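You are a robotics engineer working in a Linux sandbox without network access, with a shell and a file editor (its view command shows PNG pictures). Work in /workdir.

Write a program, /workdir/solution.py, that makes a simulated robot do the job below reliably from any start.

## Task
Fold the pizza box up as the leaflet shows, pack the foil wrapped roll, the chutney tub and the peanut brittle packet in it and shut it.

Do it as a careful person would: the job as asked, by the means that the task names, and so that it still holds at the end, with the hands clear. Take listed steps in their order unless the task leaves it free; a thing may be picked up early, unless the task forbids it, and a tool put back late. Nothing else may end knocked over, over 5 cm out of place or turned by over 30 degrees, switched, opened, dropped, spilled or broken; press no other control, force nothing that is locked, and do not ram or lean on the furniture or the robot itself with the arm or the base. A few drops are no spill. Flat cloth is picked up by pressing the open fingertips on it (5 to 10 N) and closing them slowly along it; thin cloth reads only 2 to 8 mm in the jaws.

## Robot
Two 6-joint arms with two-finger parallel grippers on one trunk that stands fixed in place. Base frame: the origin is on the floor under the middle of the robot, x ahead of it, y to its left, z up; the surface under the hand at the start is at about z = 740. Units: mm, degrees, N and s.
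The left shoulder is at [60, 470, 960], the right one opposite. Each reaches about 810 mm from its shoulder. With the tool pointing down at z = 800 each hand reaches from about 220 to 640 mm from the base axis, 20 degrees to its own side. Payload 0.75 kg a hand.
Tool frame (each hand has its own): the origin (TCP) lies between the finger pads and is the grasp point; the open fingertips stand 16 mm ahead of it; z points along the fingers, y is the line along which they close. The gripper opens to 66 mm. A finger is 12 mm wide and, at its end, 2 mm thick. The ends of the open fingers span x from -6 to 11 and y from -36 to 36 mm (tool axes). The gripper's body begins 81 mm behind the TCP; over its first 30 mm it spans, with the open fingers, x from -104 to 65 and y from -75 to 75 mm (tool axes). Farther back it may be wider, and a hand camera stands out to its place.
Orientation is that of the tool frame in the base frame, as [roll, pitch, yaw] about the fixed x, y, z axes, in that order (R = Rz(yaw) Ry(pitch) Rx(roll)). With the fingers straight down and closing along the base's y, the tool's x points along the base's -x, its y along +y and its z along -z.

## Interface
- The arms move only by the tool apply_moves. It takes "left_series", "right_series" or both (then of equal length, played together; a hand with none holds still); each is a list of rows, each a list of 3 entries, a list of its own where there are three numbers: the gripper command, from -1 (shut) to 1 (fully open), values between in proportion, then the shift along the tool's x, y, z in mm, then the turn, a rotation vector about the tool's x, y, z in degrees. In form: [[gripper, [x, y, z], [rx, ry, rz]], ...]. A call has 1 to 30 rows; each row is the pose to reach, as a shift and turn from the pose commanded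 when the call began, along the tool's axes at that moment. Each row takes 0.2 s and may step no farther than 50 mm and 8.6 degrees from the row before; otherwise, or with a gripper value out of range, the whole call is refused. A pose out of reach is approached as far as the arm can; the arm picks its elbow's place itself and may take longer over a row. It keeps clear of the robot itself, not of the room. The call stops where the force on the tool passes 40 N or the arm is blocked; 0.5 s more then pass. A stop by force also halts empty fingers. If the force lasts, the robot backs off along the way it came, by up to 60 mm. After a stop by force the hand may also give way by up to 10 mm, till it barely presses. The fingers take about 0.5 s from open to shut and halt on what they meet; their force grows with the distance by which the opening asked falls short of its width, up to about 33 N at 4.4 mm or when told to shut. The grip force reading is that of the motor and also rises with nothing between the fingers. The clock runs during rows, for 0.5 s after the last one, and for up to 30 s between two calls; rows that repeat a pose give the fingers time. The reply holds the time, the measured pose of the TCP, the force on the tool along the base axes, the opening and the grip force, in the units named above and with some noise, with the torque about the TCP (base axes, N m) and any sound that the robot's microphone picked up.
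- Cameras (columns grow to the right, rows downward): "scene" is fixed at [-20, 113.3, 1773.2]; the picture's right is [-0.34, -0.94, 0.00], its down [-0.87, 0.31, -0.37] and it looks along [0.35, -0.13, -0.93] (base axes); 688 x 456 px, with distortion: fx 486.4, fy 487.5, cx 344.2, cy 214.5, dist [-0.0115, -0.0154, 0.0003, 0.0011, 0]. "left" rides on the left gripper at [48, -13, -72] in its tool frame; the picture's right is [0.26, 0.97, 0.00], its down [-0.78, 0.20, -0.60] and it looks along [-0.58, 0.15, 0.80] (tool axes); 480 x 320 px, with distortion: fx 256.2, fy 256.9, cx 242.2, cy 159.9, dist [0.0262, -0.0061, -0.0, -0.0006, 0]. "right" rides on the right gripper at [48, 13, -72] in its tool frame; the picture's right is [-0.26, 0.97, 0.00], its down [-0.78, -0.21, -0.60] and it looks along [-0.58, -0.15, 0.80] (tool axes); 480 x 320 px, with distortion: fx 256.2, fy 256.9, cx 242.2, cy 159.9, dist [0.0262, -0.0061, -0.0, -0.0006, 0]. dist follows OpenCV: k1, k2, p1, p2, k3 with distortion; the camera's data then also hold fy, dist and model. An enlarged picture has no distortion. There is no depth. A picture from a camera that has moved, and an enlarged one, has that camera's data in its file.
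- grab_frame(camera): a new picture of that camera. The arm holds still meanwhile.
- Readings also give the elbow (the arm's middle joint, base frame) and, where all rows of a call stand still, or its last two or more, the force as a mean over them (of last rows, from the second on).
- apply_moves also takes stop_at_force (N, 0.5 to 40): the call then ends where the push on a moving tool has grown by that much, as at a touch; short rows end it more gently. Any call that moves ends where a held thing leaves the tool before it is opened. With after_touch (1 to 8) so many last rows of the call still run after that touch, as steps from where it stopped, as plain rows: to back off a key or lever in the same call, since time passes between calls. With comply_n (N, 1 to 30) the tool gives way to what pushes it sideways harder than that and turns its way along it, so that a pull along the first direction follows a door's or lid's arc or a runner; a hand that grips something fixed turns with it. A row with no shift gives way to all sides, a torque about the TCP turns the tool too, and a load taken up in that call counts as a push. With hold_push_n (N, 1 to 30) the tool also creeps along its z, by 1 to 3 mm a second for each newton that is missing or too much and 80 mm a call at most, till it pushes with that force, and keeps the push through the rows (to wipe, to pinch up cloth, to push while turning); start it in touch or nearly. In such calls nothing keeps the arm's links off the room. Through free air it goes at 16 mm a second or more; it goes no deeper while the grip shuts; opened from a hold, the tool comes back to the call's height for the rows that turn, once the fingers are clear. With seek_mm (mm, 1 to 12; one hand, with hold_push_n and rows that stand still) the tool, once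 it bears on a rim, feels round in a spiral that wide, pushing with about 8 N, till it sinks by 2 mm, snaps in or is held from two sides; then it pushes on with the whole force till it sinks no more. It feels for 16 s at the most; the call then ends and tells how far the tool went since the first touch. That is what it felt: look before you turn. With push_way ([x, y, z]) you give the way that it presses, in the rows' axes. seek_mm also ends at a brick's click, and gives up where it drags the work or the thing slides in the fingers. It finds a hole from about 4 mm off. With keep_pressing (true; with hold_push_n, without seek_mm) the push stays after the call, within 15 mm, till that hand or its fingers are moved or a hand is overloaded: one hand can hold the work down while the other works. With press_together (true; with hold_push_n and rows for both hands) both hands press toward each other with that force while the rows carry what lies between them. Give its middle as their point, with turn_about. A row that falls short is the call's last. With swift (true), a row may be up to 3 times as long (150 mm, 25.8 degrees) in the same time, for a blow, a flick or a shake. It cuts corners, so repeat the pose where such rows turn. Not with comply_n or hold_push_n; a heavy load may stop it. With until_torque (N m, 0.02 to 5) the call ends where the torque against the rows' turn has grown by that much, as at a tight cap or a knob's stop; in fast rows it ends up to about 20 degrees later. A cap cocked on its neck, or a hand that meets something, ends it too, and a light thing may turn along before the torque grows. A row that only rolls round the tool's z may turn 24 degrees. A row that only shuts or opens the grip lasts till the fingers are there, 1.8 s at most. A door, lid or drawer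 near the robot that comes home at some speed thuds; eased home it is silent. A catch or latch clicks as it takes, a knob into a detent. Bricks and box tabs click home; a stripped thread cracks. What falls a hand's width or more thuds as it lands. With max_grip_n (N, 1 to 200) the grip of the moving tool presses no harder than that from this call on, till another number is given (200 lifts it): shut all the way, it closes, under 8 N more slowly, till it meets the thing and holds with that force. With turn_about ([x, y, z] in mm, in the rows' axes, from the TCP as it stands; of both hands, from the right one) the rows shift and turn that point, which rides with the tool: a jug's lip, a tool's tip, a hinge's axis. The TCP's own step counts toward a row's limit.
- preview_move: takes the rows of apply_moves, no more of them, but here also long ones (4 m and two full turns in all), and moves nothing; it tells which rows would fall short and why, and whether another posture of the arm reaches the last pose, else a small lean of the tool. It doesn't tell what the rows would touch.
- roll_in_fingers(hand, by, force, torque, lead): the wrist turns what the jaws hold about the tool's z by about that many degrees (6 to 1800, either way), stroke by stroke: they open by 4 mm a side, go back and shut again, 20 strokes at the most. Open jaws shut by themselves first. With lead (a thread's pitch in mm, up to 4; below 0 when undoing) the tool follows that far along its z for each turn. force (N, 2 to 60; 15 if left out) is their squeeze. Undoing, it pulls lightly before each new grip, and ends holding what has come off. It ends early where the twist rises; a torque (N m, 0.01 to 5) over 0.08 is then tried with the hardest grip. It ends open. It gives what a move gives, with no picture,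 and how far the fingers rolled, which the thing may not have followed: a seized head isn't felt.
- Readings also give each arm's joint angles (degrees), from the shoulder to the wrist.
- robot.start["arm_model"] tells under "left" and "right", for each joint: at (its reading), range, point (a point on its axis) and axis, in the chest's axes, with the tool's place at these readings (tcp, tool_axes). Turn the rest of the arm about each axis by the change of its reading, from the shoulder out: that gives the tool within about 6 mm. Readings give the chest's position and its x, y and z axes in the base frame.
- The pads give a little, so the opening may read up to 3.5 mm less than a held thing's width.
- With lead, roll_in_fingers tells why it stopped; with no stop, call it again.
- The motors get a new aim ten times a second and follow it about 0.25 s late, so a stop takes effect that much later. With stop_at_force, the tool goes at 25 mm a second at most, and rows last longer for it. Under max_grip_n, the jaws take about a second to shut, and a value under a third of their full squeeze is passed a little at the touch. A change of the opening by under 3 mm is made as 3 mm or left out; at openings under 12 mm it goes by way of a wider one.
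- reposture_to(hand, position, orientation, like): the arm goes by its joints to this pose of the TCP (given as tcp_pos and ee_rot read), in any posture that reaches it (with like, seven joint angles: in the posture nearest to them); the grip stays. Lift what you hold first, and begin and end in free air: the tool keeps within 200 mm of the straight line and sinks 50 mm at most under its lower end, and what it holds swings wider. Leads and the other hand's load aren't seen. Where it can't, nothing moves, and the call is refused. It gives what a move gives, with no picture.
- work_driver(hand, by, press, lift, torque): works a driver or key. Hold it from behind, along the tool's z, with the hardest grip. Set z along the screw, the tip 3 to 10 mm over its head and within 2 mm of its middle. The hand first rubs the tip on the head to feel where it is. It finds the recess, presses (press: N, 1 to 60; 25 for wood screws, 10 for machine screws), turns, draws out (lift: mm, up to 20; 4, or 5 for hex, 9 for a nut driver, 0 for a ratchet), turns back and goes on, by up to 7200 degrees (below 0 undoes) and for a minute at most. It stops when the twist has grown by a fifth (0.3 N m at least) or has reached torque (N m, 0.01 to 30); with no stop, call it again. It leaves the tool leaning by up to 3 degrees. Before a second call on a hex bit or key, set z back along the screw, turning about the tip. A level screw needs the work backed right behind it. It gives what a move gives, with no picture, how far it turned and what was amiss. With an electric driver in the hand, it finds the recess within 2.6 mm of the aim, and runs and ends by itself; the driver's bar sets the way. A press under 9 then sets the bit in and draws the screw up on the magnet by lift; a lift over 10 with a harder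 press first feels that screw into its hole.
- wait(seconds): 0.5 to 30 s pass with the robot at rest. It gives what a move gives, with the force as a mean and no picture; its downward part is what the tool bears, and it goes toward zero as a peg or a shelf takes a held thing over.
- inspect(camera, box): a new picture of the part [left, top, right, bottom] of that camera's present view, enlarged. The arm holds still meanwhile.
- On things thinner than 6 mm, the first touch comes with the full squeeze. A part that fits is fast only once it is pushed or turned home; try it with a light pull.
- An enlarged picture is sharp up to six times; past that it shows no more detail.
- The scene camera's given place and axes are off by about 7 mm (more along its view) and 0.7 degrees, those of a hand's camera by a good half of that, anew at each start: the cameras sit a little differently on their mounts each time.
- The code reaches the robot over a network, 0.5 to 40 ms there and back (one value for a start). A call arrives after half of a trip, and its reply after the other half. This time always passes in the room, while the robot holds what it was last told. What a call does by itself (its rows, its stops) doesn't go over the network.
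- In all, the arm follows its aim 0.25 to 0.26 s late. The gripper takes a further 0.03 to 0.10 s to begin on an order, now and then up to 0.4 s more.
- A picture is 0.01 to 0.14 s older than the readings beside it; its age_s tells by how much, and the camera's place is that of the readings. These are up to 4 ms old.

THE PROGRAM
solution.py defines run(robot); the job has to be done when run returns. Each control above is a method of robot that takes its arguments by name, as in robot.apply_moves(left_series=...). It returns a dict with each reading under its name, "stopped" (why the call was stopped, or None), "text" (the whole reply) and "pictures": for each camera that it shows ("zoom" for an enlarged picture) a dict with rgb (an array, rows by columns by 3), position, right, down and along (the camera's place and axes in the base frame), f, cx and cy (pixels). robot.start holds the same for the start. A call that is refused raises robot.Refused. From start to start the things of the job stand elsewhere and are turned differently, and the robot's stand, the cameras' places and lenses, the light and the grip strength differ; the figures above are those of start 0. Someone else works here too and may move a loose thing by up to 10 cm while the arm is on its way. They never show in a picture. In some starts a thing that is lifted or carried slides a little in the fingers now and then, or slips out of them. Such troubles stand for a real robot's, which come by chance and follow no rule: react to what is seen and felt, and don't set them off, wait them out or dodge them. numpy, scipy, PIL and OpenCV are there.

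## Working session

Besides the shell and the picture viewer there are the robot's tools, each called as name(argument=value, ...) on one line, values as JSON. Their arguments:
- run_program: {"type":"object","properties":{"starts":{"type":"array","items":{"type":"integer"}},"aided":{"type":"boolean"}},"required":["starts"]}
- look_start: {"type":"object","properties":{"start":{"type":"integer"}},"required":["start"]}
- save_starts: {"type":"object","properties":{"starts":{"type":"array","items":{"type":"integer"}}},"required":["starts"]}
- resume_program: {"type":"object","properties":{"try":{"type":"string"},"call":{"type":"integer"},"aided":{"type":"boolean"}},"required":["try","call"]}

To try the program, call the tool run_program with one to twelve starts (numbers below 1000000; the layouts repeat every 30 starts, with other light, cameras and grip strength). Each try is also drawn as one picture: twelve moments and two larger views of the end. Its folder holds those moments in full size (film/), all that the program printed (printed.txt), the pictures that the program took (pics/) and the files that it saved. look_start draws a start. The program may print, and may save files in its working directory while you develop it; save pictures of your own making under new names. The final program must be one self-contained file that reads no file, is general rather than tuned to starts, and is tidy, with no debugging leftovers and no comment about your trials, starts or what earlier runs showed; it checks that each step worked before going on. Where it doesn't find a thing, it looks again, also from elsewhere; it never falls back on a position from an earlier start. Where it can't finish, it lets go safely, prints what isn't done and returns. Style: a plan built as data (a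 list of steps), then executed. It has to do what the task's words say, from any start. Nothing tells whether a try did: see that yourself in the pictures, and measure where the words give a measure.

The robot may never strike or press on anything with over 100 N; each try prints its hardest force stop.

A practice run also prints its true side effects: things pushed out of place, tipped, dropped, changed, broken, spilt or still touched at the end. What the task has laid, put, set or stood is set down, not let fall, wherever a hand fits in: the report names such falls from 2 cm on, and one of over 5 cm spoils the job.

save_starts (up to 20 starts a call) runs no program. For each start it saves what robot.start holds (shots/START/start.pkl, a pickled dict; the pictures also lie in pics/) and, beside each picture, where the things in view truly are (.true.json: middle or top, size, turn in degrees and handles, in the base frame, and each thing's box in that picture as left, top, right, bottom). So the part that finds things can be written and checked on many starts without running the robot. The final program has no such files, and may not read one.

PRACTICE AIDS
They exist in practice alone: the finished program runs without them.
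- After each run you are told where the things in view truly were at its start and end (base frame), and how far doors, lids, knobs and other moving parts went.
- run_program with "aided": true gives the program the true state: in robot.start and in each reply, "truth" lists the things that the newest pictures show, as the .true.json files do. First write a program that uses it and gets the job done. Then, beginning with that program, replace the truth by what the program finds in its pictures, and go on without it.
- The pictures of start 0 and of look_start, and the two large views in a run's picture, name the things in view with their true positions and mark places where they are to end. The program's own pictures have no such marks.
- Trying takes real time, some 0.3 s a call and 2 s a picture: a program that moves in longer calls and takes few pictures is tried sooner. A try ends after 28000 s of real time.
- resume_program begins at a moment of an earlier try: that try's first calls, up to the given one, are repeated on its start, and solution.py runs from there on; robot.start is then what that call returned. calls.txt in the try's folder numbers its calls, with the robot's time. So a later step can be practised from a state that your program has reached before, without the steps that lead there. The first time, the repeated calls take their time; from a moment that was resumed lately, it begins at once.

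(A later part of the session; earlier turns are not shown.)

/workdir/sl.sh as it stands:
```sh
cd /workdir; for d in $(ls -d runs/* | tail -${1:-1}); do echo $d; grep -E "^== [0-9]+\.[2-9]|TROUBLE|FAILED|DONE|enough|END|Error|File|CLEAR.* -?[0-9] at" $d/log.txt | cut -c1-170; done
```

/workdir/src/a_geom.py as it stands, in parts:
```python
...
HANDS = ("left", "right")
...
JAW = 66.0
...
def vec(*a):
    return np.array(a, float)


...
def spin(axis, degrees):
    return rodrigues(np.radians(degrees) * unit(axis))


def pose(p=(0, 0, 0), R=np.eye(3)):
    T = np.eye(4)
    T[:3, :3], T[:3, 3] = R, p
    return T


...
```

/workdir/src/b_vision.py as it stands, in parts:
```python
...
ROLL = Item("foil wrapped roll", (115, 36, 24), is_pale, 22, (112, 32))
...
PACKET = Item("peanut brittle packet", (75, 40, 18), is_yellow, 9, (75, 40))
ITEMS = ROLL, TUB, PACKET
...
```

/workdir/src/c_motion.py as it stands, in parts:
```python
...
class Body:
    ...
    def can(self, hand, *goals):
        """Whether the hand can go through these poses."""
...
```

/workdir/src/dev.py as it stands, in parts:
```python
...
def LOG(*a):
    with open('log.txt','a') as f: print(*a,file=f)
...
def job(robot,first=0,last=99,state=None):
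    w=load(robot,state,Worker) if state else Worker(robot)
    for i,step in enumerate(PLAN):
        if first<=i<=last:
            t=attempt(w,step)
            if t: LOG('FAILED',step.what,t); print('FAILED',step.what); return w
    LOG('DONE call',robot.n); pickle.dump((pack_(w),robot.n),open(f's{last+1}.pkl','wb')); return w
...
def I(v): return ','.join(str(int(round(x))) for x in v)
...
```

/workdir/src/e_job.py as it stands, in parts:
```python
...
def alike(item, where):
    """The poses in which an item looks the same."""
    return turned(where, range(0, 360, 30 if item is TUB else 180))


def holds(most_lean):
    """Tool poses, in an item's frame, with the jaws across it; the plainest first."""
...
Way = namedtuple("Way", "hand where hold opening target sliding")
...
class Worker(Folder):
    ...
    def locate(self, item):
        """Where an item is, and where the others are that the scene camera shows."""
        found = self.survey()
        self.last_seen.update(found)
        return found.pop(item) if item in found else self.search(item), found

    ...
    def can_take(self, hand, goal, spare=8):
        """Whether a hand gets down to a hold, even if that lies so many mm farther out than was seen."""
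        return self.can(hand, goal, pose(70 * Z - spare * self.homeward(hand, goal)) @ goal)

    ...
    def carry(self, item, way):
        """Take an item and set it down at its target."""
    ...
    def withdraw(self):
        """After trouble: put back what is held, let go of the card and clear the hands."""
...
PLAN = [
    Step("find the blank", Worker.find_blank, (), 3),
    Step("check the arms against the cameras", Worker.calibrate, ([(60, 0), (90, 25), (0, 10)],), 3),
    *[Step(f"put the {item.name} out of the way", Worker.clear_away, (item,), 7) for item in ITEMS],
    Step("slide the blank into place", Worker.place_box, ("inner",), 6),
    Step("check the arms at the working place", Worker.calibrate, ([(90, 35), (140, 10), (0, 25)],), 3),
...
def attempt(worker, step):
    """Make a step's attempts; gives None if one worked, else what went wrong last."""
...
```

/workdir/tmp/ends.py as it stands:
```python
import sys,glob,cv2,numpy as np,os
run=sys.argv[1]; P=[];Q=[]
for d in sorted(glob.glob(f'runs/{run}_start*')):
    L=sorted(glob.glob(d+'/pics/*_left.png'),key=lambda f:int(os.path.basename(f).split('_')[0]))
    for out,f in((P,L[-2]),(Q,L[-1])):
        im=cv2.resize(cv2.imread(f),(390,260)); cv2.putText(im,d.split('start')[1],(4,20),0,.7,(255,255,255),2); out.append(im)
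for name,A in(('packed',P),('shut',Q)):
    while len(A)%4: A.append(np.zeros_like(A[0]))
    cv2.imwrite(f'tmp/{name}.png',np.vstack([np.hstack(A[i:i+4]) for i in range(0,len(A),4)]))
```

run_program(starts=[130,134,128,131,137,113], aided=true)

```text
start 130: the program ran to its end; ended at 1737 s after 819 calls; force stops 0; side effects: none; picture: runs/119_start130/film.png
truly, at the start (base frame, mm): pizza box middle [451.0, -312.0, 741.0], turned 175.0 degrees; foil wrapped roll middle [543.0, 10.0, 752.0], turned -71.0 degrees; pizza box inside top [451.0, -314.0, 743.0], turned 175.0 degrees; chutney tub middle [329.0, -65.0, 752.0], turned 83.0 degrees; peanut brittle packet middle [321.0, 198.0, 749.0], turned -89.0 degrees; pizza box right side middle [344.0, -303.0, 741.0], turned to -0.0 degrees (shut 90.0, open 0.0); pizza box right front ear middle [354.0, -191.0, 741.0], turned to -0.0 degrees (shut 90.0, open 0.0); pizza box front wall middle [460.0, -201.0, 741.0], turned to -0.0 degrees (shut 90.0, open 0.0); pizza box wall top middle [463.0, -172.0, 741.0], turned to -0.0 degrees (shut 90.0, open 0.0); pizza box right back ear middle [335.0, -415.0, 741.0], turned to 0.0 degrees (shut 90.0, open 0.0); pizza box back wall middle [442.0, -424.0, 741.0], turned to -0.0 degrees (shut 90.0, open 0.0); pizza box inner wall middle [465.0, -143.0, 741.0], turned to -0.0 degrees (shut 90.0, open 0.0); pizza box left side middle [558.0, -321.0, 741.0], turned to -0.0 degrees (shut 90.0, open 0.0); pizza box left front ear middle [567.0, -209.0, 741.0], turned to -0.0 degrees (shut 90.0, open 0.0); pizza box left back ear middle [548.0, -433.0, 741.0], turned to 0.0 degrees (shut 90.0, open 0.0); pizza box lid middle [433.0, -531.0,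 741.0], turned to 0.0 degrees (shut 90.0, open 0.0)
truly, at the end (base frame, mm): pizza box middle [367.0, 48.0, 741.0], turned 180.0 degrees; pizza box wall top middle [367.0, 131.0, 793.0], turned to 90.4 degrees (shut 90.0, open 0.0); pizza box right front ear middle [314.0, 131.0, 767.0], turned to 89.6 degrees (shut 90.0, open 0.0); pizza box front wall middle [367.0, 135.0, 767.0], turned to 89.5 degrees (shut 90.0, open 0.0)
truly, parts that move: pizza box right side turns from 90 (shut) to 0 (open) degrees: -0 at the start, -0 to 142.5 on the way, 89.3 at the end; pizza box right front ear turns from 90 (shut) to 0 (open) degrees: -0 at the start, -17.4 to 143.7 on the way, 89.6 at the end; pizza box front wall turns from 90 (shut) to 0 (open) degrees: -0 at the start, -0.2 to 90.6 on the way, 89.5 at the end; pizza box wall top turns from 90 (shut) to 0 (open) degrees: -0 at the start, -0.8 to 91.7 on the way, 90.4 at the end; pizza box right back ear turns from 90 (shut) to 0 (open) degrees: 0 at the start, -17.4 to 144.1 on the way, 89.7 at the end; pizza box back wall turns from 90 (shut) to 0 (open) degrees: -0 at the start, -1.2 to 90.5 on the way, 87.5 at the end; pizza box inner wall turns from 90 (shut) to 0 (open) degrees: -0 at the start, -0 to 142.9 on the way, 90.1 at the end; pizza box left side turns from 90 (shut) to 0 (open) degrees: -0 at the start, -0 to 139.4 on the way, 89.3 at the end

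start 134: the program ran to its end; ended at 1817 s after 815 calls; force stops 0; side effects: none; picture: runs/119_start134/film.png
truly, at the start (base frame, mm): pizza box middle [410.0, -250.0, 741.0], turned -150.0 degrees; foil wrapped roll middle [494.0, 48.0, 752.0], turned -174.0 degrees; pizza box inside top [410.0, -251.0, 743.0], turned -150.0 degrees; chutney tub middle [293.0, -22.0, 752.0], turned 48.0 degrees; peanut brittle packet middle [476.0, 177.0, 749.0], turned -72.0 degrees; pizza box right side middle [316.0, -303.0, 741.0], turned to -0.0 degrees (shut 90.0, open 0.0); pizza box inner wall middle [326.0, -102.0, 741.0], turned to -0.0 degrees (shut 90.0, open 0.0); pizza box back wall middle [465.0, -347.0, 741.0], turned to -0.0 degrees (shut 90.0, open 0.0); pizza box front wall middle [354.0, -152.0, 741.0], turned to -0.0 degrees (shut 90.0, open 0.0); pizza box right back ear middle [372.0, -400.0, 741.0], turned to 0.0 degrees (shut 90.0, open 0.0); pizza box right front ear middle [261.0, -205.0, 741.0], turned to -0.0 degrees (shut 90.0, open 0.0); pizza box left front ear middle [447.0, -99.0, 741.0], turned to -0.0 degrees (shut 90.0, open 0.0); pizza box wall top middle [340.0, -127.0, 741.0], turned to -0.0 degrees (shut 90.0, open 0.0); pizza box left side middle [503.0, -196.0, 741.0], turned to -0.0 degrees (shut 90.0, open 0.0); pizza box left back ear middle [558.0, -294.0, 741.0], turned to 0.0 degrees (shut 90.0, open 0.0); pizza box lid middle [518.0, -440.0, 741.0], turned to 0.0 degrees (shut 90.0, open 0.0)
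truly, at the end (base frame, mm): pizza box middle [376.0, 39.0, 741.0], turned 179.0 degrees; peanut brittle packet middle [343.0, 64.0, 752.0], turned -92.0 degrees; pizza box wall top middle [378.0, 123.0, 792.0], turned to 90.5 degrees (shut 90.0, open 0.0); pizza box right front ear middle [326.0, 124.0, 767.0], turned to 89.6 degrees (shut 90.0, open 0.0); pizza box front wall middle [378.0, 126.0, 767.0], turned to 89.5 degrees (shut 90.0, open 0.0)
truly, parts that move: pizza box right side turns from 90 (shut) to 0 (open) degrees: -0 at the start, -0 to 140.8 on the way, 89.3 at the end; pizza box inner wall turns from 90 (shut) to 0 (open) degrees: -0 at the start, -0 to 138.4 on the way, 89.8 at the end; pizza box back wall turns from 90 (shut) to 0 (open) degrees: -0 at the start, -1 to 90.5 on the way, 89.8 at the end; pizza box front wall turns from 90 (shut) to 0 (open) degrees: -0 at the start, -0.2 to 90.6 on the way, 89.5 at the end; pizza box right back ear turns from 90 (shut) to 0 (open) degrees: 0 at the start, -12.8 to 145.8 on the way, 89.6 at the end; pizza box right front ear turns from 90 (shut) to 0 (open) degrees: -0 at the start, -12.8 to 145.3 on the way, 89.6 at the end; pizza box left front ear turns from 90 (shut) to 0 (open) degrees: -0 at the start, -16.7 to 144.9 on the way, 89.6 at the end; pizza box wall top turns from 90 (shut) to 0 (open) degrees: -0 at the start, -0.5 to 91.9 on the way, 90.5 at the end

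start 128: the program ran to its end; ended at 1687 s after 767 calls; force stops 1, the hardest at 40 N; side effects: none; picture: runs/119_start128/film.png
truly, at the start (base frame, mm): pizza box middle [357.0, -74.0, 741.0], turned -172.0 degrees; foil wrapped roll middle [578.0, 120.0, 752.0], turned 4.0 degrees; pizza box inside top [358.0, -76.0, 743.0], turned -172.0 degrees; chutney tub middle [468.0, 161.0, 752.0], turned -41.0 degrees; peanut brittle packet middle [299.0, 203.0, 749.0], turned -84.0 degrees; pizza box back wall middle [373.0, -186.0, 741.0], turned to -0.0 degrees (shut 90.0, open 0.0); pizza box right side middle [251.0, -90.0, 741.0], turned to -0.0 degrees (shut 90.0, open 0.0); pizza box right back ear middle [267.0, -200.0, 741.0], turned to 0.0 degrees (shut 90.0, open 0.0); pizza box left side middle [463.0, -59.0, 741.0], turned to -0.0 degrees (shut 90.0, open 0.0); pizza box front wall middle [341.0, 37.0, 741.0], turned to -0.0 degrees (shut 90.0, open 0.0); pizza box left back ear middle [479.0, -170.0, 741.0], turned to 0.0 degrees (shut 90.0, open 0.0); pizza box right front ear middle [235.0, 22.0, 741.0], turned to -0.0 degrees (shut 90.0, open 0.0); pizza box wall top middle [337.0, 65.0, 741.0], turned to -0.0 degrees (shut 90.0, open 0.0); pizza box left front ear middle [447.0, 52.0, 741.0], turned to -0.0 degrees (shut 90.0, open 0.0); pizza box lid middle [389.0, -291.0, 741.0], turned to 0.0 degrees (shut 90.0, open 0.0); pizza box inner wall middle [333.0, 93.0, 741.0], turned to -0.0 degrees (shut 90.0, open 0.0)
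truly, at the end (base frame, mm): pizza box middle [374.0, 44.0, 741.0], turned -180.0 degrees; pizza box wall top middle [374.0, 128.0, 792.0], turned to 91.3 degrees (shut 90.0, open 0.0); pizza box right front ear middle [321.0, 128.0, 767.0], turned to 89.6 degrees (shut 90.0, open 0.0); pizza box front wall middle [374.0, 131.0, 767.0], turned to 89.5 degrees (shut 90.0, open 0.0)
truly, parts that move: pizza box back wall turns from 90 (shut) to 0 (open) degrees: -0 at the start, -1.2 to 90.5 on the way, 87.5 at the end; pizza box right side turns from 90 (shut) to 0 (open) degrees: -0 at the start, -0 to 141.4 on the way, 89.4 at the end; pizza box right back ear turns from 90 (shut) to 0 (open) degrees: 0 at the start, -14.1 to 147.3 on the way, 89.6 at the end; pizza box left side turns from 90 (shut) to 0 (open) degrees: -0 at the start, -0 to 142 on the way, 89.4 at the end; pizza box front wall turns from 90 (shut) to 0 (open) degrees: -0 at the start, -0.2 to 90.7 on the way, 89.5 at the end; pizza box left back ear turns from 90 (shut) to 0 (open) degrees: 0 at the start, -15.4 to 145.5 on the way, 89.5 at the end; pizza box right front ear turns from 90 (shut) to 0 (open) degrees: -0 at the start, -14.1 to 145.4 on the way, 89.6 at the end; pizza box wall top turns from 90 (shut) to 0 (open) degrees: -0 at the start, -0.5 to 94.1 on the way, 91.3 at the end

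start 131: the program ran to its end; ended at 2035 s after 920 calls; force stops 0; side effects: none; picture: runs/119_start131/film.png
truly, at the start (base frame, mm): pizza box middle [383.0, -116.0, 741.0], turned 176.0 degrees; foil wrapped roll middle [588.0, 205.0, 752.0], turned 161.0 degrees; pizza box inside top [383.0, -118.0, 743.0], turned 176.0 degrees; chutney tub middle [416.0, 208.0, 752.0], turned -101.0 degrees; peanut brittle packet middle [579.0, 107.0, 749.0], turned 173.0 degrees; pizza box right side middle [276.0, -109.0, 741.0], turned to -0.0 degrees (shut 90.0, open 0.0); pizza box right back ear middle [269.0, -220.0, 741.0], turned to 0.0 degrees (shut 90.0, open 0.0); pizza box back wall middle [375.0, -228.0, 741.0], turned to -0.0 degrees (shut 90.0, open 0.0); pizza box right front ear middle [284.0, 3.0, 741.0], turned to -0.0 degrees (shut 90.0, open 0.0); pizza box front wall middle [390.0, -4.0, 741.0], turned to -0.0 degrees (shut 90.0, open 0.0); pizza box left side middle [490.0, -123.0, 741.0], turned to -0.0 degrees (shut 90.0, open 0.0); pizza box inner wall middle [394.0, 53.0, 741.0], turned to -0.0 degrees (shut 90.0, open 0.0); pizza box wall top middle [392.0, 25.0, 741.0], turned to -0.0 degrees (shut 90.0, open 0.0); pizza box left back ear middle [482.0, -235.0, 741.0], turned to 0.0 degrees (shut 90.0, open 0.0); pizza box right lid wing middle [271.0, -332.0, 741.0], turned to 0.0 degrees (shut 90.0, open 0.0); pizza box lid middle [368.0, -335.0, 741.0], turned to 0.0 degrees (shut 90.0, open 0.0)
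truly, at the end (base frame, mm): pizza box middle [372.0, 44.0, 741.0], turned -180.0 degrees; pizza box wall top middle [372.0, 127.0, 792.0], turned to 91.6 degrees (shut 90.0, open 0.0)
truly, parts that move: pizza box right side turns from 90 (shut) to 0 (open) degrees: -0 at the start, -0 to 139.8 on the way, 89.5 at the end; pizza box right back ear turns from 90 (shut) to 0 (open) degrees: 0 at the start, -10.7 to 145.4 on the way, 89.5 at the end; pizza box back wall turns from 90 (shut) to 0 (open) degrees: -0 at the start, -1.2 to 90.5 on the way, 88.4 at the end; pizza box right front ear turns from 90 (shut) to 0 (open) degrees: -0 at the start, -10.7 to 144.1 on the way, 89.6 at the end; pizza box front wall turns from 90 (shut) to 0 (open) degrees: -0 at the start, -0.2 to 90.7 on the way, 89.5 at the end; pizza box left side turns from 90 (shut) to 0 (open) degrees: -0 at the start, -0 to 140.4 on the way, 89.5 at the end; pizza box inner wall turns from 90 (shut) to 0 (open) degrees: -0 at the start, -0 to 143.4 on the way, 88.9 at the end; pizza box wall top turns from 90 (shut) to 0 (open) degrees: -0 at the start, -0.7 to 91.9 on the way, 91.6 at the end

start 137: the program ran to its end; ended at 1889 s after 863 calls; force stops 0; side effects: none; picture: runs/119_start137/film.png
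truly, at the start (base frame, mm): pizza box middle [390.0, -135.0, 741.0], turned 153.0 degrees; foil wrapped roll middle [609.0, 164.0, 752.0], turned 8.0 degrees; pizza box inside top [389.0, -136.0, 743.0], turned 153.0 degrees; chutney tub middle [403.0, 207.0, 752.0], turned -120.0 degrees; peanut brittle packet middle [313.0, 93.0, 749.0], turned -36.0 degrees; pizza box right front ear middle [345.0, 14.0, 741.0], turned to -0.0 degrees (shut 90.0, open 0.0); pizza box right side middle [294.0, -86.0, 741.0], turned to -0.0 degrees (shut 90.0, open 0.0); pizza box right back ear middle [244.0, -186.0, 741.0], turned to 0.0 degrees (shut 90.0, open 0.0); pizza box back wall middle [340.0, -235.0, 741.0], turned to -0.0 degrees (shut 90.0, open 0.0); pizza box inner wall middle [466.0, 17.0, 741.0], turned to -0.0 degrees (shut 90.0, open 0.0); pizza box wall top middle [454.0, -9.0, 741.0], turned to -0.0 degrees (shut 90.0, open 0.0); pizza box front wall middle [441.0, -34.0, 741.0], turned to -0.0 degrees (shut 90.0, open 0.0); pizza box left side middle [486.0, -183.0, 741.0], turned to -0.0 degrees (shut 90.0, open 0.0); pizza box left back ear middle [435.0, -283.0, 741.0], turned to 0.0 degrees (shut 90.0, open 0.0); pizza box right lid wing middle [203.0, -290.0, 741.0], turned to 0.0 degrees (shut 90.0, open 0.0); pizza box lid middle [291.0, -330.0, 741.0], turned to -0.0 degrees (shut 90.0, open 0.0)
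truly, at the end (base frame, mm): pizza box middle [371.0, 44.0, 741.0], turned -180.0 degrees; pizza box wall top middle [371.0, 128.0, 792.0], turned to 91.7 degrees (shut 90.0, open 0.0); pizza box right front ear middle [319.0, 128.0, 767.0], turned to 89.6 degrees (shut 90.0, open 0.0); pizza box front wall middle [371.0, 131.0, 767.0], turned to 89.5 degrees (shut 90.0, open 0.0)
truly, parts that move: pizza box right front ear turns from 90 (shut) to 0 (open) degrees: -0 at the start, -10.6 to 145.2 on the way, 89.6 at the end; pizza box right side turns from 90 (shut) to 0 (open) degrees: -0 at the start, -0 to 139.7 on the way, 89.5 at the end; pizza box right back ear turns from 90 (shut) to 0 (open) degrees: 0 at the start, -10.5 to 146.2 on the way, 89.4 at the end; pizza box back wall turns from 90 (shut) to 0 (open) degrees: -0 at the start, -1.1 to 90.5 on the way, 87.5 at the end; pizza box inner wall turns from 90 (shut) to 0 (open) degrees: -0 at the start, -0 to 138.9 on the way, 88.8 at the end; pizza box wall top turns from 90 (shut) to 0 (open) degrees: -0 at the start, -0.6 to 93.9 on the way, 91.7 at the end; pizza box front wall turns from 90 (shut) to 0 (open) degrees: -0 at the start, -0.2 to 90.6 on the way, 89.5 at the end; pizza box left side turns from 90 (shut) to 0 (open) degrees: -0 at the start, -0 to 141.2 on the way, 89.5 at the end

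start 113: the program ran to its end; ended at 1699 s after 799 calls; force stops 0; side effects: none; picture: runs/119_start113/film.png
truly, at the start (base frame, mm): pizza box middle [290.0, -130.0, 741.0], turned -175.0 degrees; foil wrapped roll middle [568.0, 60.0, 752.0], turned -70.0 degrees; pizza box inside top [290.0, -131.0, 743.0], turned -175.0 degrees; chutney tub middle [457.0, 94.0, 752.0], turned -70.0 degrees; peanut brittle packet middle [312.0, 272.0, 749.0], turned -179.0 degrees; pizza box left side middle [397.0, -120.0, 741.0], turned to -0.0 degrees (shut 90.0, open 0.0); pizza box back wall middle [300.0, -242.0, 741.0], turned to -0.0 degrees (shut 90.0, open 0.0); pizza box left back ear middle [407.0, -231.0, 741.0], turned to 0.0 degrees (shut 90.0, open 0.0); pizza box front wall middle [280.0, -18.0, 741.0], turned to -0.0 degrees (shut 90.0, open 0.0); pizza box left front ear middle [387.0, -8.0, 741.0], turned to -0.0 degrees (shut 90.0, open 0.0); pizza box right side middle [183.0, -139.0, 741.0], turned to -0.0 degrees (shut 90.0, open 0.0); pizza box wall top middle [277.0, 11.0, 741.0], turned to -0.0 degrees (shut 90.0, open 0.0); pizza box right back ear middle [194.0, -251.0, 741.0], turned to 0.0 degrees (shut 90.0, open 0.0); pizza box inner wall middle [275.0, 39.0, 741.0], turned to -0.0 degrees (shut 90.0, open 0.0); pizza box right front ear middle [173.0, -27.0, 741.0], turned to -0.0 degrees (shut 90.0, open 0.0); pizza box lid middle [310.0, -348.0, 741.0], turned to 0.0 degrees (shut 90.0, open 0.0)
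truly, at the end (base frame, mm): pizza box middle [373.0, 44.0, 741.0], turned -180.0 degrees; pizza box wall top middle [373.0, 128.0, 792.0], turned to 91.6 degrees (shut 90.0, open 0.0); pizza box right front ear middle [321.0, 127.0, 767.0], turned to 89.6 degrees (shut 90.0, open 0.0); pizza box front wall middle [373.0, 131.0, 767.0], turned to 89.5 degrees (shut 90.0, open 0.0)
truly, parts that move: pizza box left side turns from 90 (shut) to 0 (open) degrees: -0 at the start, -0 to 140.3 on the way, 89.4 at the end; pizza box back wall turns from 90 (shut) to 0 (open) degrees: -0 at the start, -1.1 to 90.5 on the way, 87.9 at the end; pizza box left back ear turns from 90 (shut) to 0 (open) degrees: 0 at the start, -11.7 to 146.6 on the way, 89.5 at the end; pizza box front wall turns from 90 (shut) to 0 (open) degrees: -0 at the start, -0.3 to 90.6 on the way, 89.5 at the end; pizza box left front ear turns from 90 (shut) to 0 (open) degrees: -0 at the start, -11.8 to 143.6 on the way, 89.6 at the end; pizza box right side turns from 90 (shut) to 0 (open) degrees: -0 at the start, -0 to 142 on the way, 89.4 at the end; pizza box wall top turns from 90 (shut) to 0 (open) degrees: -0 at the start, -0.9 to 93.7 on the way, 91.6 at the end; pizza box right back ear turns from 90 (shut) to 0 (open) degrees: 0 at the start, -16 to 145.7 on the way, 89.5 at the end
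```

```bash
cd /workdir; sh sl.sh 6; python3 tmp/ends.py 119; cat runs/119_start*/printed.txt
```

```text
runs/119_start113
TROUBLE 53 the fingers missed the chutney tub
== 3.2 put the chutney tub out of the way (call 56, 99s)
TROUBLE 679 stopped in row 7 (left hand): the held thing left the tool
== 22.2 pack the foil wrapped roll (call 682, 1472s)
DONE call 799
END sim 1698.9 real 790 cpu 36
runs/119_start128
TROUBLE 80 stopped in row 26 (right hand): the force on the tool passed its limit at 40 N (the readings are from after the stop)
== 5.2 slide the blank into place (call 83, 153s)
DONE call 767
END sim 1687.0 real 767 cpu 33
runs/119_start130
TROUBLE 701 a finger has landed on something beside the foil wrapped roll
== 22.2 pack the foil wrapped roll (call 704, 1518s)
DONE call 819
END sim 1737.5 real 792 cpu 36
runs/119_start131
DONE call 920
END sim 2034.9 real 926 cpu 37
runs/119_start134
DONE call 815
END sim 1817.1 real 877 cpu 37
runs/119_start137
DONE call 863
END sim 1889.0 real 904 cpu 37
```

View /workdir/tmp/packed.png

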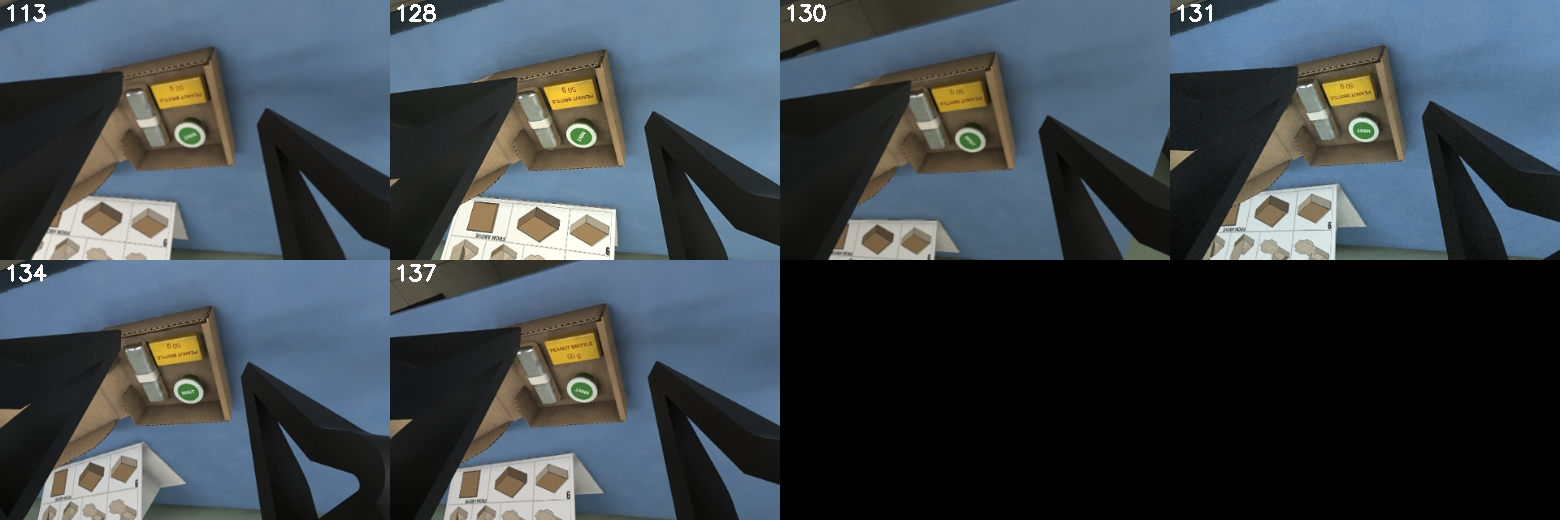

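```bash
cd /workdir; grep -A22 "== 22.1" runs/119_start130/log.txt | cut -c1-160; grep -A30 "== 22.1" runs/119_start113/log.txt | cut -c1-160; grep -A14 "== 3.1" runs/119_start113/log.txt | cut -c1-160; grep -B1 -A12 "== 5.1" runs/119_start128/log.txt | cut -c1-200; grep -n "def drag" -A32 src/d_fold.py
```

```text
== 22.1 pack the foil wrapped roll (call 692, 1500s)
696 spot f 545,241 d1,1,-0 true 541,246,752
701 lowered l 158,215,18 198,175,20 e 5,-3,13 w 56.9 0.5 | back=37 nbe=84 fbe=85 
TROUBLE 701 a finger has landed on something beside the foil wrapped roll
704 look 96 372,45,-0 e5,-2,-0
== 22.2 pack the foil wrapped roll (call 704, 1518s)
708 spot f 597,272 d0,1,0 true 593,278,752
713 lowered l 203,251,5 244,212,4 e 0,1,-2 w 56.9 0.0 | 
715 took l 212,244,8 237,220,8 e 1,1,2 w 34.7 6.2 | 
717 down l -1,-23,12 -1,-58,12 e -1,-1,4 w 34.7 7.4 | lid=4 
722 look 96 372,44,-0 e5,-3,-0
725 spot f 372,5 d-1,0,-2 true 368,7,755
== 23.1 pack the chutney tub (call 726, 1555s)
730 spot c 425,213 d0,0,0 true 420,217,752
735 lowered l 52,201,8 53,137,8 e 1,-1,2 w 64.0 0.1 | 
737 took l 52,193,5 52,146,5 e 0,0,-2 w 46.8 5.4 | 
740 down l 39,46,9 39,-1,9 e 3,-2,1 w 46.8 5.3 | 
745 look 96 372,44,-0 e5,-3,-0
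748 spot c 408,68 d5,-3,0 true 407,69,755
== 24.1 pack the peanut brittle packet (call 749, 1586s)
754 spot p 327,209 d-3,-1,0 true 320,210,749
759 lowered l -51,135,4 -51,198,5 e -2,3,-1 w 62.8 0.0 | 
761 took l -50,143,7 -50,183,7 e -1,0,1 w 39.8 6.5 | 
== 22.1 pack the foil wrapped roll (call 669, 1451s)
673 spot f 559,242 d3,3,-0 true 565,247,752
677 lowered l 211,227,6 169,185,6 e -1,0,0 w 58.6 0.0 | back=32 fbe=83 
678 took l 202,219,4 177,194,4 e -2,0,-2 w 35.1 3.9 | 
STOP 679 stopped in row 7 (left hand): the held thing left the tool; the commanded pose is now the measured one
TROUBLE 679 stopped in row 7 (left hand): the held thing left the tool
682 look 92 371,40,-0 e-2,-2,-0
== 22.2 pack the foil wrapped roll (call 682, 1472s)
691 spot f 559,240 d4,2,1 true 565,245,752
691 spot f 559,240 d5,3,1 true 565,245,752
691 spot f 559,240 d0,0,0 true 565,245,752
perch 563 241 -5
694 spot f 559,240 d3,2,0 true 565,245,752
697 lowered l 211,224,7 170,183,6 e 0,0,0 w 57.6 0.0 | 
698 took l 200,217,3 176,192,3 e -2,1,-3 w 34.8 5.4 | 
702 down l -1,-22,6 -1,-57,6 e -1,1,-2 w 34.9 5.7 | lid=12 
707 look 93 371,39,-0 e-2,-3,-0
710 spot f 371,0 d3,1,-1 true 377,2,755
== 23.1 pack the chutney tub (call 711, 1521s)
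715 spot c 427,217 d1,1,0 true 429,221,752
719 lowered l 57,210,8 57,147,8 e 1,0,2 w 63.4 0.1 | 
721 took l 56,203,5 57,156,5 e 0,0,-1 w 46.6 7.2 | 
724 down l 37,47,8 37,0,8 e 1,-1,0 w 46.6 6.9 | 
729 look 93 371,39,-0 e-2,-3,-0
732 spot c 407,63 d3,-2,0 true 411,66,755
== 24.1 pack the peanut brittle packet (call 733, 1552s)
738 spot p 311,270 d-3,1,-0 true 312,272,749
740 lowered l -64,200,6 -64,263,6 e -1,0,0 w 62.7 0.1 | 
741 took l -65,212,5 -65,252,5 e -2,1,-1 w 39.8 6.2 | 
744 down l -15,23,8 -55,23,8 e 0,-1,0 w 39.8 5.7 | 
749 look 93 371,39,-0 e-2,-3,-0
== 3.1 put the chutney tub out of the way (call 42, 77s)
46 spot c 452,92 d2,-1,0 true 457,94,752
49 lowered l 190,237,5 183,171,5 e -1,-1,-1 w 65.8 0.2 | 
53 took l 188,203,11 188,203,11 e 0,-1,5 w 0.0 6.1 | 
TROUBLE 53 the fingers missed the chutney tub
56 look 99 286,-131,5 e-4,-1,0
== 3.2 put the chutney tub out of the way (call 56, 99s)
60 spot c 427,180 d3,0,0 true 433,183,752
63 lowered l 177,329,6 171,263,6 e 1,0,0 w 66.0 0.1 | 
64 took l 175,320,4 170,273,4 e 0,0,-2 w 46.6 4.8 | 
66 down l 175,356,4 171,310,4 e 0,1,-1 w 46.6 3.9 | 
== 4.1 put the peanut brittle packet out of the way (call 71, 121s)
== 5.1 slide the blank into place (call 72, 121s)
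75 pin r 49,-2,3 -17,-3,3 e -3,-2,-3 w 66.0 0.2 | 
77 dragged r 135,51,2 70,54,2 e -10,9,-4 w 65.4 0.1 | 365,-64,741 1 t0 
71 down l -14,311,5 -20,272,5 e 0,1,0 w 39.7 5.9 | 
== 5.1 slide the blank into place (call 76, 129s)
79 pin r 32,-2,2 -34,-2,2 e -1,-2,-4 w 66.0 0.1 | 357,-75,741 8 t0 
STOP 80 stopped in row 26 (right hand): the force on the tool passed its limit at 40 N (the readings are from after th
TROUBLE 80 stopped in row 26 (right hand): the force on the tool passed its limit at 40 N (the readings are from after the stop)
83 look 100 361,-75,5 e-1,0,-0
== 5.2 slide the blank into place (call 83, 153s)
== 6.1 check the arms at the working place (call 83, 153s)
87 cal l 0.99 f0.96 10,257,85 d [ 0.1 -0.1  0. ]
90 cal l 0.99 f0.99 32,159,89 d [ 0.  -0.2 -0. ]
93 cal l 0.92 f0.99 -36,163,85 d [ 0.1 -0.2  0. ]
98 cal r 0.98 f0.97 -12,-275,85 d [-0.7  1.4 -0.1]
101 cal r 0.88 f0.99 26,-183,88 d [ 0.4 -0.4  0.4]
104 cal r 1.00 f1.00 -42,-177,85 d [-0.1  0.2  0. ]
72:    def drag(self, hand, target):
73-        """Slide the box over the table under the fingertips. It follows their turn only while it slides, so they
74-        go in small circles of the same sense on the way."""
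75-        def suits(twist):
76-            on_floor = finger(spin(Z, twist) @ leaning(hand, 20, False), vec(*spot, 0))
77-            return self.can(hand, *[blend(B, target, t) @ on_floor for t in (0, 0.5, 1)])
78-
79-        B = self.belief.box
80-        spot = np.clip(305 - B[0, 3], 0, 45), 0
81-        self.pin(hand, spot, 20, JAW, 16, next(filter(suits, (0, 20, -20, 40, -40)), 0))
82-        held, (far, turn) = inv(B) @ self.goal(hand), gap(B, target)
83-        there = apply(target @ inv(B) @ self.tool(hand), TIP)
84-        circles, sense = round(max(0, turn / 2 - far / 100)), np.copysign(1, (inv(B) @ target)[1, 0]) * Z
85-        way = [pose(spin(sense, 360 * circles * t) @ X * min(18, 72 * circles * min(t, 1 - t)))
86-               @ blend(B, target, t) @ held for t in np.linspace(0, 1, 12 * circles + 2)]
87-        wiping = dict(pace=10, hold_push_n=7, push_way=(-self.goal(hand)[2, :3]).tolist())
88-        self.go(hand, *[To()] * 4, *map(To, way), To(), **wiping)
89-        for _ in range(5):
90-            tips(self, hand, 'dragged')
91-            miss = (there - apply(self.tool(hand), TIP)) * (1, 1, 0)
92-            if np.linalg.norm(miss) < 3:
93-                break
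94-            self.go(hand, To(pose(miss) @ self.goal(hand)), To(), **wiping)
95-        self.arms[hand].rough = True
96-        self.unpin(hand)
97-        self.belief.put(target)
98-
99-    def slide_by_front(self, hand, target):
100-        """Take the box by its finished front wall and slide it to a pose."""
101-        B, grip = self.belief.box, finger(DOWN, vec(0, 83.2, 30))
102-        self.reach(hand, To(B @ grip, 34), 20)
103-        self.settle(hand)
104-        self.go(hand, To(jaw=0), To(), To())
```

```bash
cd /workdir; cat mk.sh; cat > exp.py <<'EOF'

def shove(w, item, to):
    """dev: slide an item out to a far place"""
    for _ in range(3):
        where, others = w.locate(item)
        d = vec(*to, where[2,3]) - where[:3,3]
        if np.linalg.norm(d) < 8: break
        end = (item.size[0] - item.size[1]) / 2 * X
        found = None
        for share, skew, hand, hold, option in product((1,.85,.7,.5),(0,30,-30), HANDS, holds(40), alike(item, where)):
            hold = pose(end, spin(Z, skew)) @ hold
            tg = pose(share*d) @ option
            if w.can_take(hand, option @ hold, 0) and w.can(hand, option @ hold, tg @ hold, pose(12*Z) @ tg @ hold):
                found = Way(hand, option, hold, JAW, tg, True); break
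        LOG('shove', item.name, I(where[:2,3]), found and (found.hand, share, skew))
        if not found: break
        try: w.carry(item, found)
        except Trouble as e:
            LOG('shove trouble', e); w.withdraw()
        if share == 1: break
def main(robot):
    DEV['most']=9; DEV['tips']=1
    w = job(robot,0,1)
    where = w.locate(ROLL)[0]
    k = int(round(where[0,3]/20))
    LOG('roll at', I(where[:2,3]))
    if where[1,3] < 30: shove(w, ROLL, (625,-18))
    elif where[1,3] < 75: shove(w, ROLL, (650,10))
    elif where[1,3] < 180: shove(w, ROLL, (700,140))
    else: shove(w, PACKET, (660,60))
    for i in (2,3,4):
        t = attempt(w, PLAN[i])
        if t: LOG('FAILED', t); return
    for item in ITEMS: LOG(item.name, I(w.locate(item)[0][:2,3]))
    LOG('DONE')
EOF
sh mk.sh
```

```text
cd /workdir; cat src/[a-c]_*.py $(ls src/d_*.py src/e_*.py 2>/dev/null) src/dev.py ${1:-exp.py} > solution.py; python3 -m py_compile solution.py
```

run_program(starts=[10,23,17,11], aided=true)

```text
start 10: the program ran to its end; ended at 227 s after 131 calls; force stops 0; side effects: none; picture: runs/120_start10/film.png
truly, at the start (base frame, mm): pizza box middle [451.0, -312.0, 741.0], turned 175.0 degrees; foil wrapped roll middle [543.0, 10.0, 752.0], turned -71.0 degrees; pizza box inside top [451.0, -314.0, 743.0], turned 175.0 degrees; chutney tub middle [329.0, -65.0, 752.0], turned 83.0 degrees; peanut brittle packet middle [321.0, 198.0, 749.0], turned -89.0 degrees; pizza box back wall middle [442.0, -424.0, 741.0], turned to -0.0 degrees (shut 90.0, open 0.0); pizza box right side middle [344.0, -303.0, 741.0], turned to -0.0 degrees (shut 90.0, open 0.0); pizza box left side middle [558.0, -321.0, 741.0], turned to -0.0 degrees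 (shut 90.0, open 0.0); pizza box right back ear middle [335.0, -415.0, 741.0], turned to 0.0 degrees (shut 90.0, open 0.0); pizza box left back ear middle [548.0, -433.0, 741.0], turned to 0.0 degrees (shut 90.0, open 0.0); pizza box front wall middle [460.0, -201.0, 741.0], turned to -0.0 degrees (shut 90.0, open 0.0); pizza box inner wall middle [465.0, -143.0, 741.0], turned to -0.0 degrees (shut 90.0, open 0.0); pizza box lid middle [433.0, -531.0, 741.0], turned to 0.0 degrees (shut 90.0, open 0.0); pizza box wall top middle [463.0, -172.0, 741.0], turned to -0.0 degrees (shut 90.0, open 0.0); pizza box right front ear middle [354.0, -191.0, 741.0], turned to -0.0 degrees (shut 90.0, open 0.0); pizza box left front ear middle [567.0, -209.0, 741.0], turned to -0.0 degrees (shut 90.0, open 0.0)
truly, at the end (base frame, mm): pizza box middle [451.0, -312.0, 741.0], turned 175.0 degrees; foil wrapped roll middle [558.0, 245.0, 752.0], turned -45.0 degrees; pizza box inside top [451.0, -314.0, 743.0], turned 175.0 degrees; chutney tub middle [416.0, 218.0, 752.0], turned 27.0 degrees; peanut brittle packet middle [321.0, 210.0, 749.0], turned -180.0 degrees; pizza box right lid wing middle [336.0, -526.0, 741.0], turned to 0.0 degrees (shut 90.0, open 0.0); pizza box right back ear middle [335.0, -415.0, 741.0], turned to 0.0 degrees (shut 90.0, open 0.0); pizza box lid middle [433.0, -531.0, 741.0], turned to 0.0 degrees (shut 90.0, open 0.0); pizza box lid flap middle [424.0, -633.0, 741.0], turned to 0.0 degrees (shut 90.0, open 0.0); pizza box back wall middle [442.0, -424.0, 741.0], turned to -0.0 degrees (shut 90.0, open 0.0); pizza box left lid wing middle [529.0, -542.0, 741.0], turned to 0.0 degrees (shut 90.0, open 0.0); pizza box right side middle [344.0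, -303.0, 741.0], turned to -0.0 degrees (shut 90.0, open 0.0); pizza box left back ear middle [548.0, -433.0, 741.0], turned to 0.0 degrees (shut 90.0, open 0.0)
truly, parts that move: pizza box back wall turns from 90 (shut) to 0 (open) degrees: -0 at the start, -0 to -0 on the way, -0 at the end; pizza box right side turns from 90 (shut) to 0 (open) degrees: -0 at the start, -0 to -0 on the way, -0 at the end; pizza box left side turns from 90 (shut) to 0 (open) degrees: -0 at the start, -0 to -0 on the way, -0 at the end; pizza box right back ear turns from 90 (shut) to 0 (open) degrees: 0 at the start, 0 to 0 on the way, 0 at the end; pizza box left back ear turns from 90 (shut) to 0 (open) degrees: 0 at the start, 0 to 0 on the way, 0 at the end; pizza box front wall turns from 90 (shut) to 0 (open) degrees: -0 at the start, -0 to -0 on the way, -0 at the end; pizza box inner wall turns from 90 (shut) to 0 (open) degrees: -0 at the start, -0 to -0 on the way, -0 at the end; pizza box lid turns from 90 (shut) to 0 (open) degrees: 0 at the start, 0 to 0 on the way, 0 at the end

start 23: the program ran to its end; ended at 104 s after 69 calls; force stops 0; side effects: none; picture: runs/120_start23/film.png
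truly, at the start (base frame, mm): pizza box middle [290.0, -130.0, 741.0], turned -175.0 degrees; foil wrapped roll middle [568.0, 60.0, 752.0], turned -70.0 degrees; pizza box inside top [290.0, -131.0, 743.0], turned -175.0 degrees; chutney tub middle [457.0, 94.0, 752.0], turned -70.0 degrees; peanut brittle packet middle [312.0, 272.0, 749.0], turned -179.0 degrees; pizza box left side middle [397.0, -120.0, 741.0], turned to -0.0 degrees (shut 90.0, open 0.0); pizza box left back ear middle [407.0, -231.0, 741.0], turned to 0.0 degrees (shut 90.0, open 0.0); pizza box back wall middle [300.0, -242.0, 741.0], turned to -0.0 degrees (shut 90.0, open 0.0); pizza box left front ear middle [387.0, -8.0, 741.0], turned to -0.0 degrees (shut 90.0, open 0.0); pizza box front wall middle [280.0, -18.0, 741.0], turned to -0.0 degrees (shut 90.0, open 0.0); pizza box left lid wing middle [407.0, -343.0, 741.0], turned to 0.0 degrees (shut 90.0, open 0.0); pizza box wall top middle [277.0, 11.0, 741.0], turned to -0.0 degrees (shut 90.0, open 0.0); pizza box right side middle [183.0, -139.0, 741.0], turned to -0.0 degrees (shut 90.0, open 0.0); pizza box lid middle [310.0, -348.0, 741.0], turned to 0.0 degrees (shut 90.0, open 0.0); pizza box right back ear middle [194.0, -251.0, 741.0], turned to 0.0 degrees (shut 90.0, open 0.0); pizza box inner wall middle [275.0, 39.0, 741.0], turned to -0.0 degrees (shut 90.0, open 0.0)
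truly, at the end (base frame, mm): pizza box middle [290.0, -130.0, 741.0], turned -175.0 degrees; foil wrapped roll middle [652.0, 24.0, 752.0], turned -61.0 degrees; pizza box inside top [290.0, -131.0, 743.0], turned -175.0 degrees; chutney tub middle [457.0, 94.0, 752.0], turned -70.0 degrees; peanut brittle packet middle [312.0, 272.0, 749.0], turned -179.0 degrees; pizza box front wall middle [280.0, -18.0, 741.0], turned to -0.0 degrees (shut 90.0, open 0.0); pizza box left front ear middle [387.0, -8.0, 741.0], turned to -0.0 degrees (shut 90.0, open 0.0); pizza box wall top middle [277.0, 11.0, 741.0], turned to -0.0 degrees (shut 90.0, open 0.0); pizza box inner wall middle [275.0, 39.0, 741.0], turned to -0.0 degrees (shut 90.0, open 0.0); pizza box left side middle [397.0, -120.0, 741.0], turned to -0.0 degrees (shut 90.0, open 0.0); pizza box right front ear middle [173.0, -27.0, 741.0], turned to -0.0 degrees (shut 90.0, open 0.0); pizza box right side middle [183.0, -139.0, 741.0], turned to -0.0 degrees (shut 90.0, open 0.0); pizza box lid flap middle [319.0, -450.0, 741.0], turned to 0.0 degrees (shut 90.0, open 0.0); pizza box back wall middle [300.0, -242.0, 741.0], turned to -0.0 degrees (shut 90.0, open 0.0); pizza box left back ear middle [407.0, -231.0, 741.0], turned to 0.0 degrees (shut 90.0, open 0.0); pizza box right lid wing middle [214.0, -360.0, 741.0], turned to 0.0 degrees (shut 90.0, open 0.0)
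truly, parts that move: pizza box left side turns from 90 (shut) to 0 (open) degrees: -0 at the start, -0 to -0 on the way, -0 at the end; pizza box left back ear turns from 90 (shut) to 0 (open) degrees: 0 at the start, 0 to 0 on the way, 0 at the end; pizza box back wall turns from 90 (shut) to 0 (open) degrees: -0 at the start, -0 to -0 on the way, -0 at the end; pizza box left front ear turns from 90 (shut) to 0 (open) degrees: -0 at the start, -0 to -0 on the way, -0 at the end; pizza box front wall turns from 90 (shut) to 0 (open) degrees: -0 at the start, -0 to -0 on the way, -0 at the end; pizza box left lid wing turns from 90 (shut) to 0 (open) degrees: 0 at the start, 0 to 0 on the way, 0 at the end; pizza box wall top turns from 90 (shut) to 0 (open) degrees: -0 at the start, -0 to -0 on the way, -0 at the end; pizza box right side turns from 90 (shut) to 0 (open) degrees: -0 at the start, -0 to -0 on the way, -0 at the end

start 17: the program ran to its end; ended at 216 s after 127 calls; force stops 0; side effects: none; picture: runs/120_start17/film.png
truly, at the start (base frame, mm): pizza box middle [390.0, -135.0, 741.0], turned 153.0 degrees; foil wrapped roll middle [609.0, 164.0, 752.0], turned 8.0 degrees; pizza box inside top [389.0, -136.0, 743.0], turned 153.0 degrees; chutney tub middle [403.0, 207.0, 752.0], turned -120.0 degrees; peanut brittle packet middle [313.0, 93.0, 749.0], turned -36.0 degrees; pizza box back wall middle [340.0, -235.0, 741.0], turned to -0.0 degrees (shut 90.0, open 0.0); pizza box left side middle [486.0, -183.0, 741.0], turned to -0.0 degrees (shut 90.0, open 0.0); pizza box left back ear middle [435.0, -283.0, 741.0], turned to 0.0 degrees (shut 90.0, open 0.0); pizza box right side middle [294.0, -86.0,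 741.0], turned to -0.0 degrees (shut 90.0, open 0.0); pizza box right back ear middle [244.0, -186.0, 741.0], turned to 0.0 degrees (shut 90.0, open 0.0); pizza box lid middle [291.0, -330.0, 741.0], turned to -0.0 degrees (shut 90.0, open 0.0); pizza box front wall middle [441.0, -34.0, 741.0], turned to -0.0 degrees (shut 90.0, open 0.0); pizza box right front ear middle [345.0, 14.0, 741.0], turned to -0.0 degrees (shut 90.0, open 0.0); pizza box left lid wing middle [376.0, -377.0, 741.0], turned to 0.0 degrees (shut 90.0, open 0.0); pizza box left front ear middle [536.0, -82.0, 741.0], turned to -0.0 degrees (shut 90.0, open 0.0); pizza box wall top middle [454.0, -9.0, 741.0], turned to -0.0 degrees (shut 90.0, open 0.0)
truly, at the end (base frame, mm): pizza box middle [390.0, -135.0, 741.0], turned 153.0 degrees; foil wrapped roll middle [546.0, 210.0, 752.0], turned 0.0 degrees; pizza box inside top [389.0, -136.0, 743.0], turned 153.0 degrees; chutney tub middle [400.0, 214.0, 752.0], turned -120.0 degrees; peanut brittle packet middle [316.0, 213.0, 749.0], turned 0.0 degrees; pizza box lid flap middle [245.0, -422.0, 741.0], turned to 0.0 degrees (shut 90.0, open 0.0); pizza box left lid wing middle [376.0, -377.0, 741.0], turned to 0.0 degrees (shut 90.0, open 0.0); pizza box lid middle [291.0, -330.0, 741.0], turned to -0.0 degrees (shut 90.0, open 0.0); pizza box right lid wing middle [203.0, -290.0, 741.0], turned to 0.0 degrees (shut 90.0, open 0.0); pizza box left back ear middle [435.0, -283.0, 741.0], turned to 0.0 degrees (shut 90.0, open 0.0); pizza box back wall middle [340.0, -235.0, 741.0], turned to -0.0 degrees (shut 90.0, open 0.0)
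truly, parts that move: pizza box back wall turns from 90 (shut) to 0 (open) degrees: -0 at the start, -0 to -0 on the way, -0 at the end; pizza box left side turns from 90 (shut) to 0 (open) degrees: -0 at the start, -0 to -0 on the way, -0 at the end; pizza box left back ear turns from 90 (shut) to 0 (open) degrees: 0 at the start, 0 to 0 on the way, 0 at the end; pizza box right side turns from 90 (shut) to 0 (open) degrees: -0 at the start, -0 to -0 on the way, -0 at the end; pizza box right back ear turns from 90 (shut) to 0 (open) degrees: 0 at the start, 0 to 0 on the way, 0 at the end; pizza box lid turns from 90 (shut) to 0 (open) degrees: -0 at the start, -0 to -0 on the way, -0 at the end; pizza box front wall turns from 90 (shut) to 0 (open) degrees: -0 at the start, -0 to -0 on the way, -0 at the end; pizza box right front ear turns from 90 (shut) to 0 (open) degrees: -0 at the start, -0 to -0 on the way, -0 at the end

start 11: the program ran to its end; ended at 186 s after 106 calls; force stops 0; side effects: none; picture: runs/120_start11/film.png
truly, at the start (base frame, mm): pizza box middle [383.0, -116.0, 741.0], turned 176.0 degrees; foil wrapped roll middle [588.0, 205.0, 752.0], turned 161.0 degrees; pizza box inside top [383.0, -118.0, 743.0], turned 176.0 degrees; chutney tub middle [416.0, 208.0, 752.0], turned -101.0 degrees; peanut brittle packet middle [579.0, 107.0, 749.0], turned 173.0 degrees; pizza box right side middle [276.0, -109.0, 741.0], turned to -0.0 degrees (shut 90.0, open 0.0); pizza box right back ear middle [269.0, -220.0, 741.0], turned to 0.0 degrees (shut 90.0, open 0.0); pizza box back wall middle [375.0, -228.0, 741.0], turned to -0.0 degrees (shut 90.0, open 0.0); pizza box right front ear middle [284.0,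 3.0, 741.0], turned to -0.0 degrees (shut 90.0, open 0.0); pizza box front wall middle [390.0, -4.0, 741.0], turned to -0.0 degrees (shut 90.0, open 0.0); pizza box inner wall middle [394.0, 53.0, 741.0], turned to -0.0 degrees (shut 90.0, open 0.0); pizza box wall top middle [392.0, 25.0, 741.0], turned to -0.0 degrees (shut 90.0, open 0.0); pizza box left side middle [490.0, -123.0, 741.0], turned to -0.0 degrees (shut 90.0, open 0.0); pizza box left back ear middle [482.0, -235.0, 741.0], turned to 0.0 degrees (shut 90.0, open 0.0); pizza box left front ear middle [497.0, -11.0, 741.0], turned to -0.0 degrees (shut 90.0, open 0.0); pizza box lid middle [368.0, -335.0, 741.0], turned to 0.0 degrees (shut 90.0, open 0.0)
truly, at the end (base frame, mm): pizza box middle [383.0, -116.0, 741.0], turned 176.0 degrees; foil wrapped roll middle [545.0, 221.0, 752.0], turned 180.0 degrees; pizza box inside top [383.0, -118.0, 743.0], turned 176.0 degrees; chutney tub middle [416.0, 208.0, 752.0], turned -101.0 degrees; peanut brittle packet middle [580.0, 305.0, 749.0], turned 180.0 degrees; pizza box lid flap middle [361.0, -437.0, 741.0], turned to 0.0 degrees (shut 90.0, open 0.0); pizza box right lid wing middle [271.0, -332.0, 741.0], turned to 0.0 degrees (shut 90.0, open 0.0); pizza box lid middle [368.0, -335.0, 741.0], turned to 0.0 degrees (shut 90.0, open 0.0); pizza box left lid wing middle [465.0, -345.0, 741.0], turned to 0.0 degrees (shut 90.0, open 0.0); pizza box right back ear middle [269.0, -220.0, 741.0], turned to 0.0 degrees (shut 90.0, open 0.0); pizza box back wall middle [375.0, -228.0, 741.0], turned to -0.0 degrees (shut 90.0, open 0.0)
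truly, parts that move: pizza box right side turns from 90 (shut) to 0 (open) degrees: -0 at the start, -0 to -0 on the way, -0 at the end; pizza box right back ear turns from 90 (shut) to 0 (open) degrees: 0 at the start, 0 to 0 on the way, 0 at the end; pizza box back wall turns from 90 (shut) to 0 (open) degrees: -0 at the start, -0 to -0 on the way, -0 at the end; pizza box right front ear turns from 90 (shut) to 0 (open) degrees: -0 at the start, -0 to -0 on the way, -0 at the end; pizza box front wall turns from 90 (shut) to 0 (open) degrees: -0 at the start, -0 to -0 on the way, -0 at the end; pizza box inner wall turns from 90 (shut) to 0 (open) degrees: -0 at the start, -0 to -0 on the way, -0 at the end; pizza box wall top turns from 90 (shut) to 0 (open) degrees: -0 at the start, -0 to -0 on the way, -0 at the end; pizza box left side turns from 90 (shut) to 0 (open) degrees: -0 at the start, -0 to -0 on the way, -0 at the end
```

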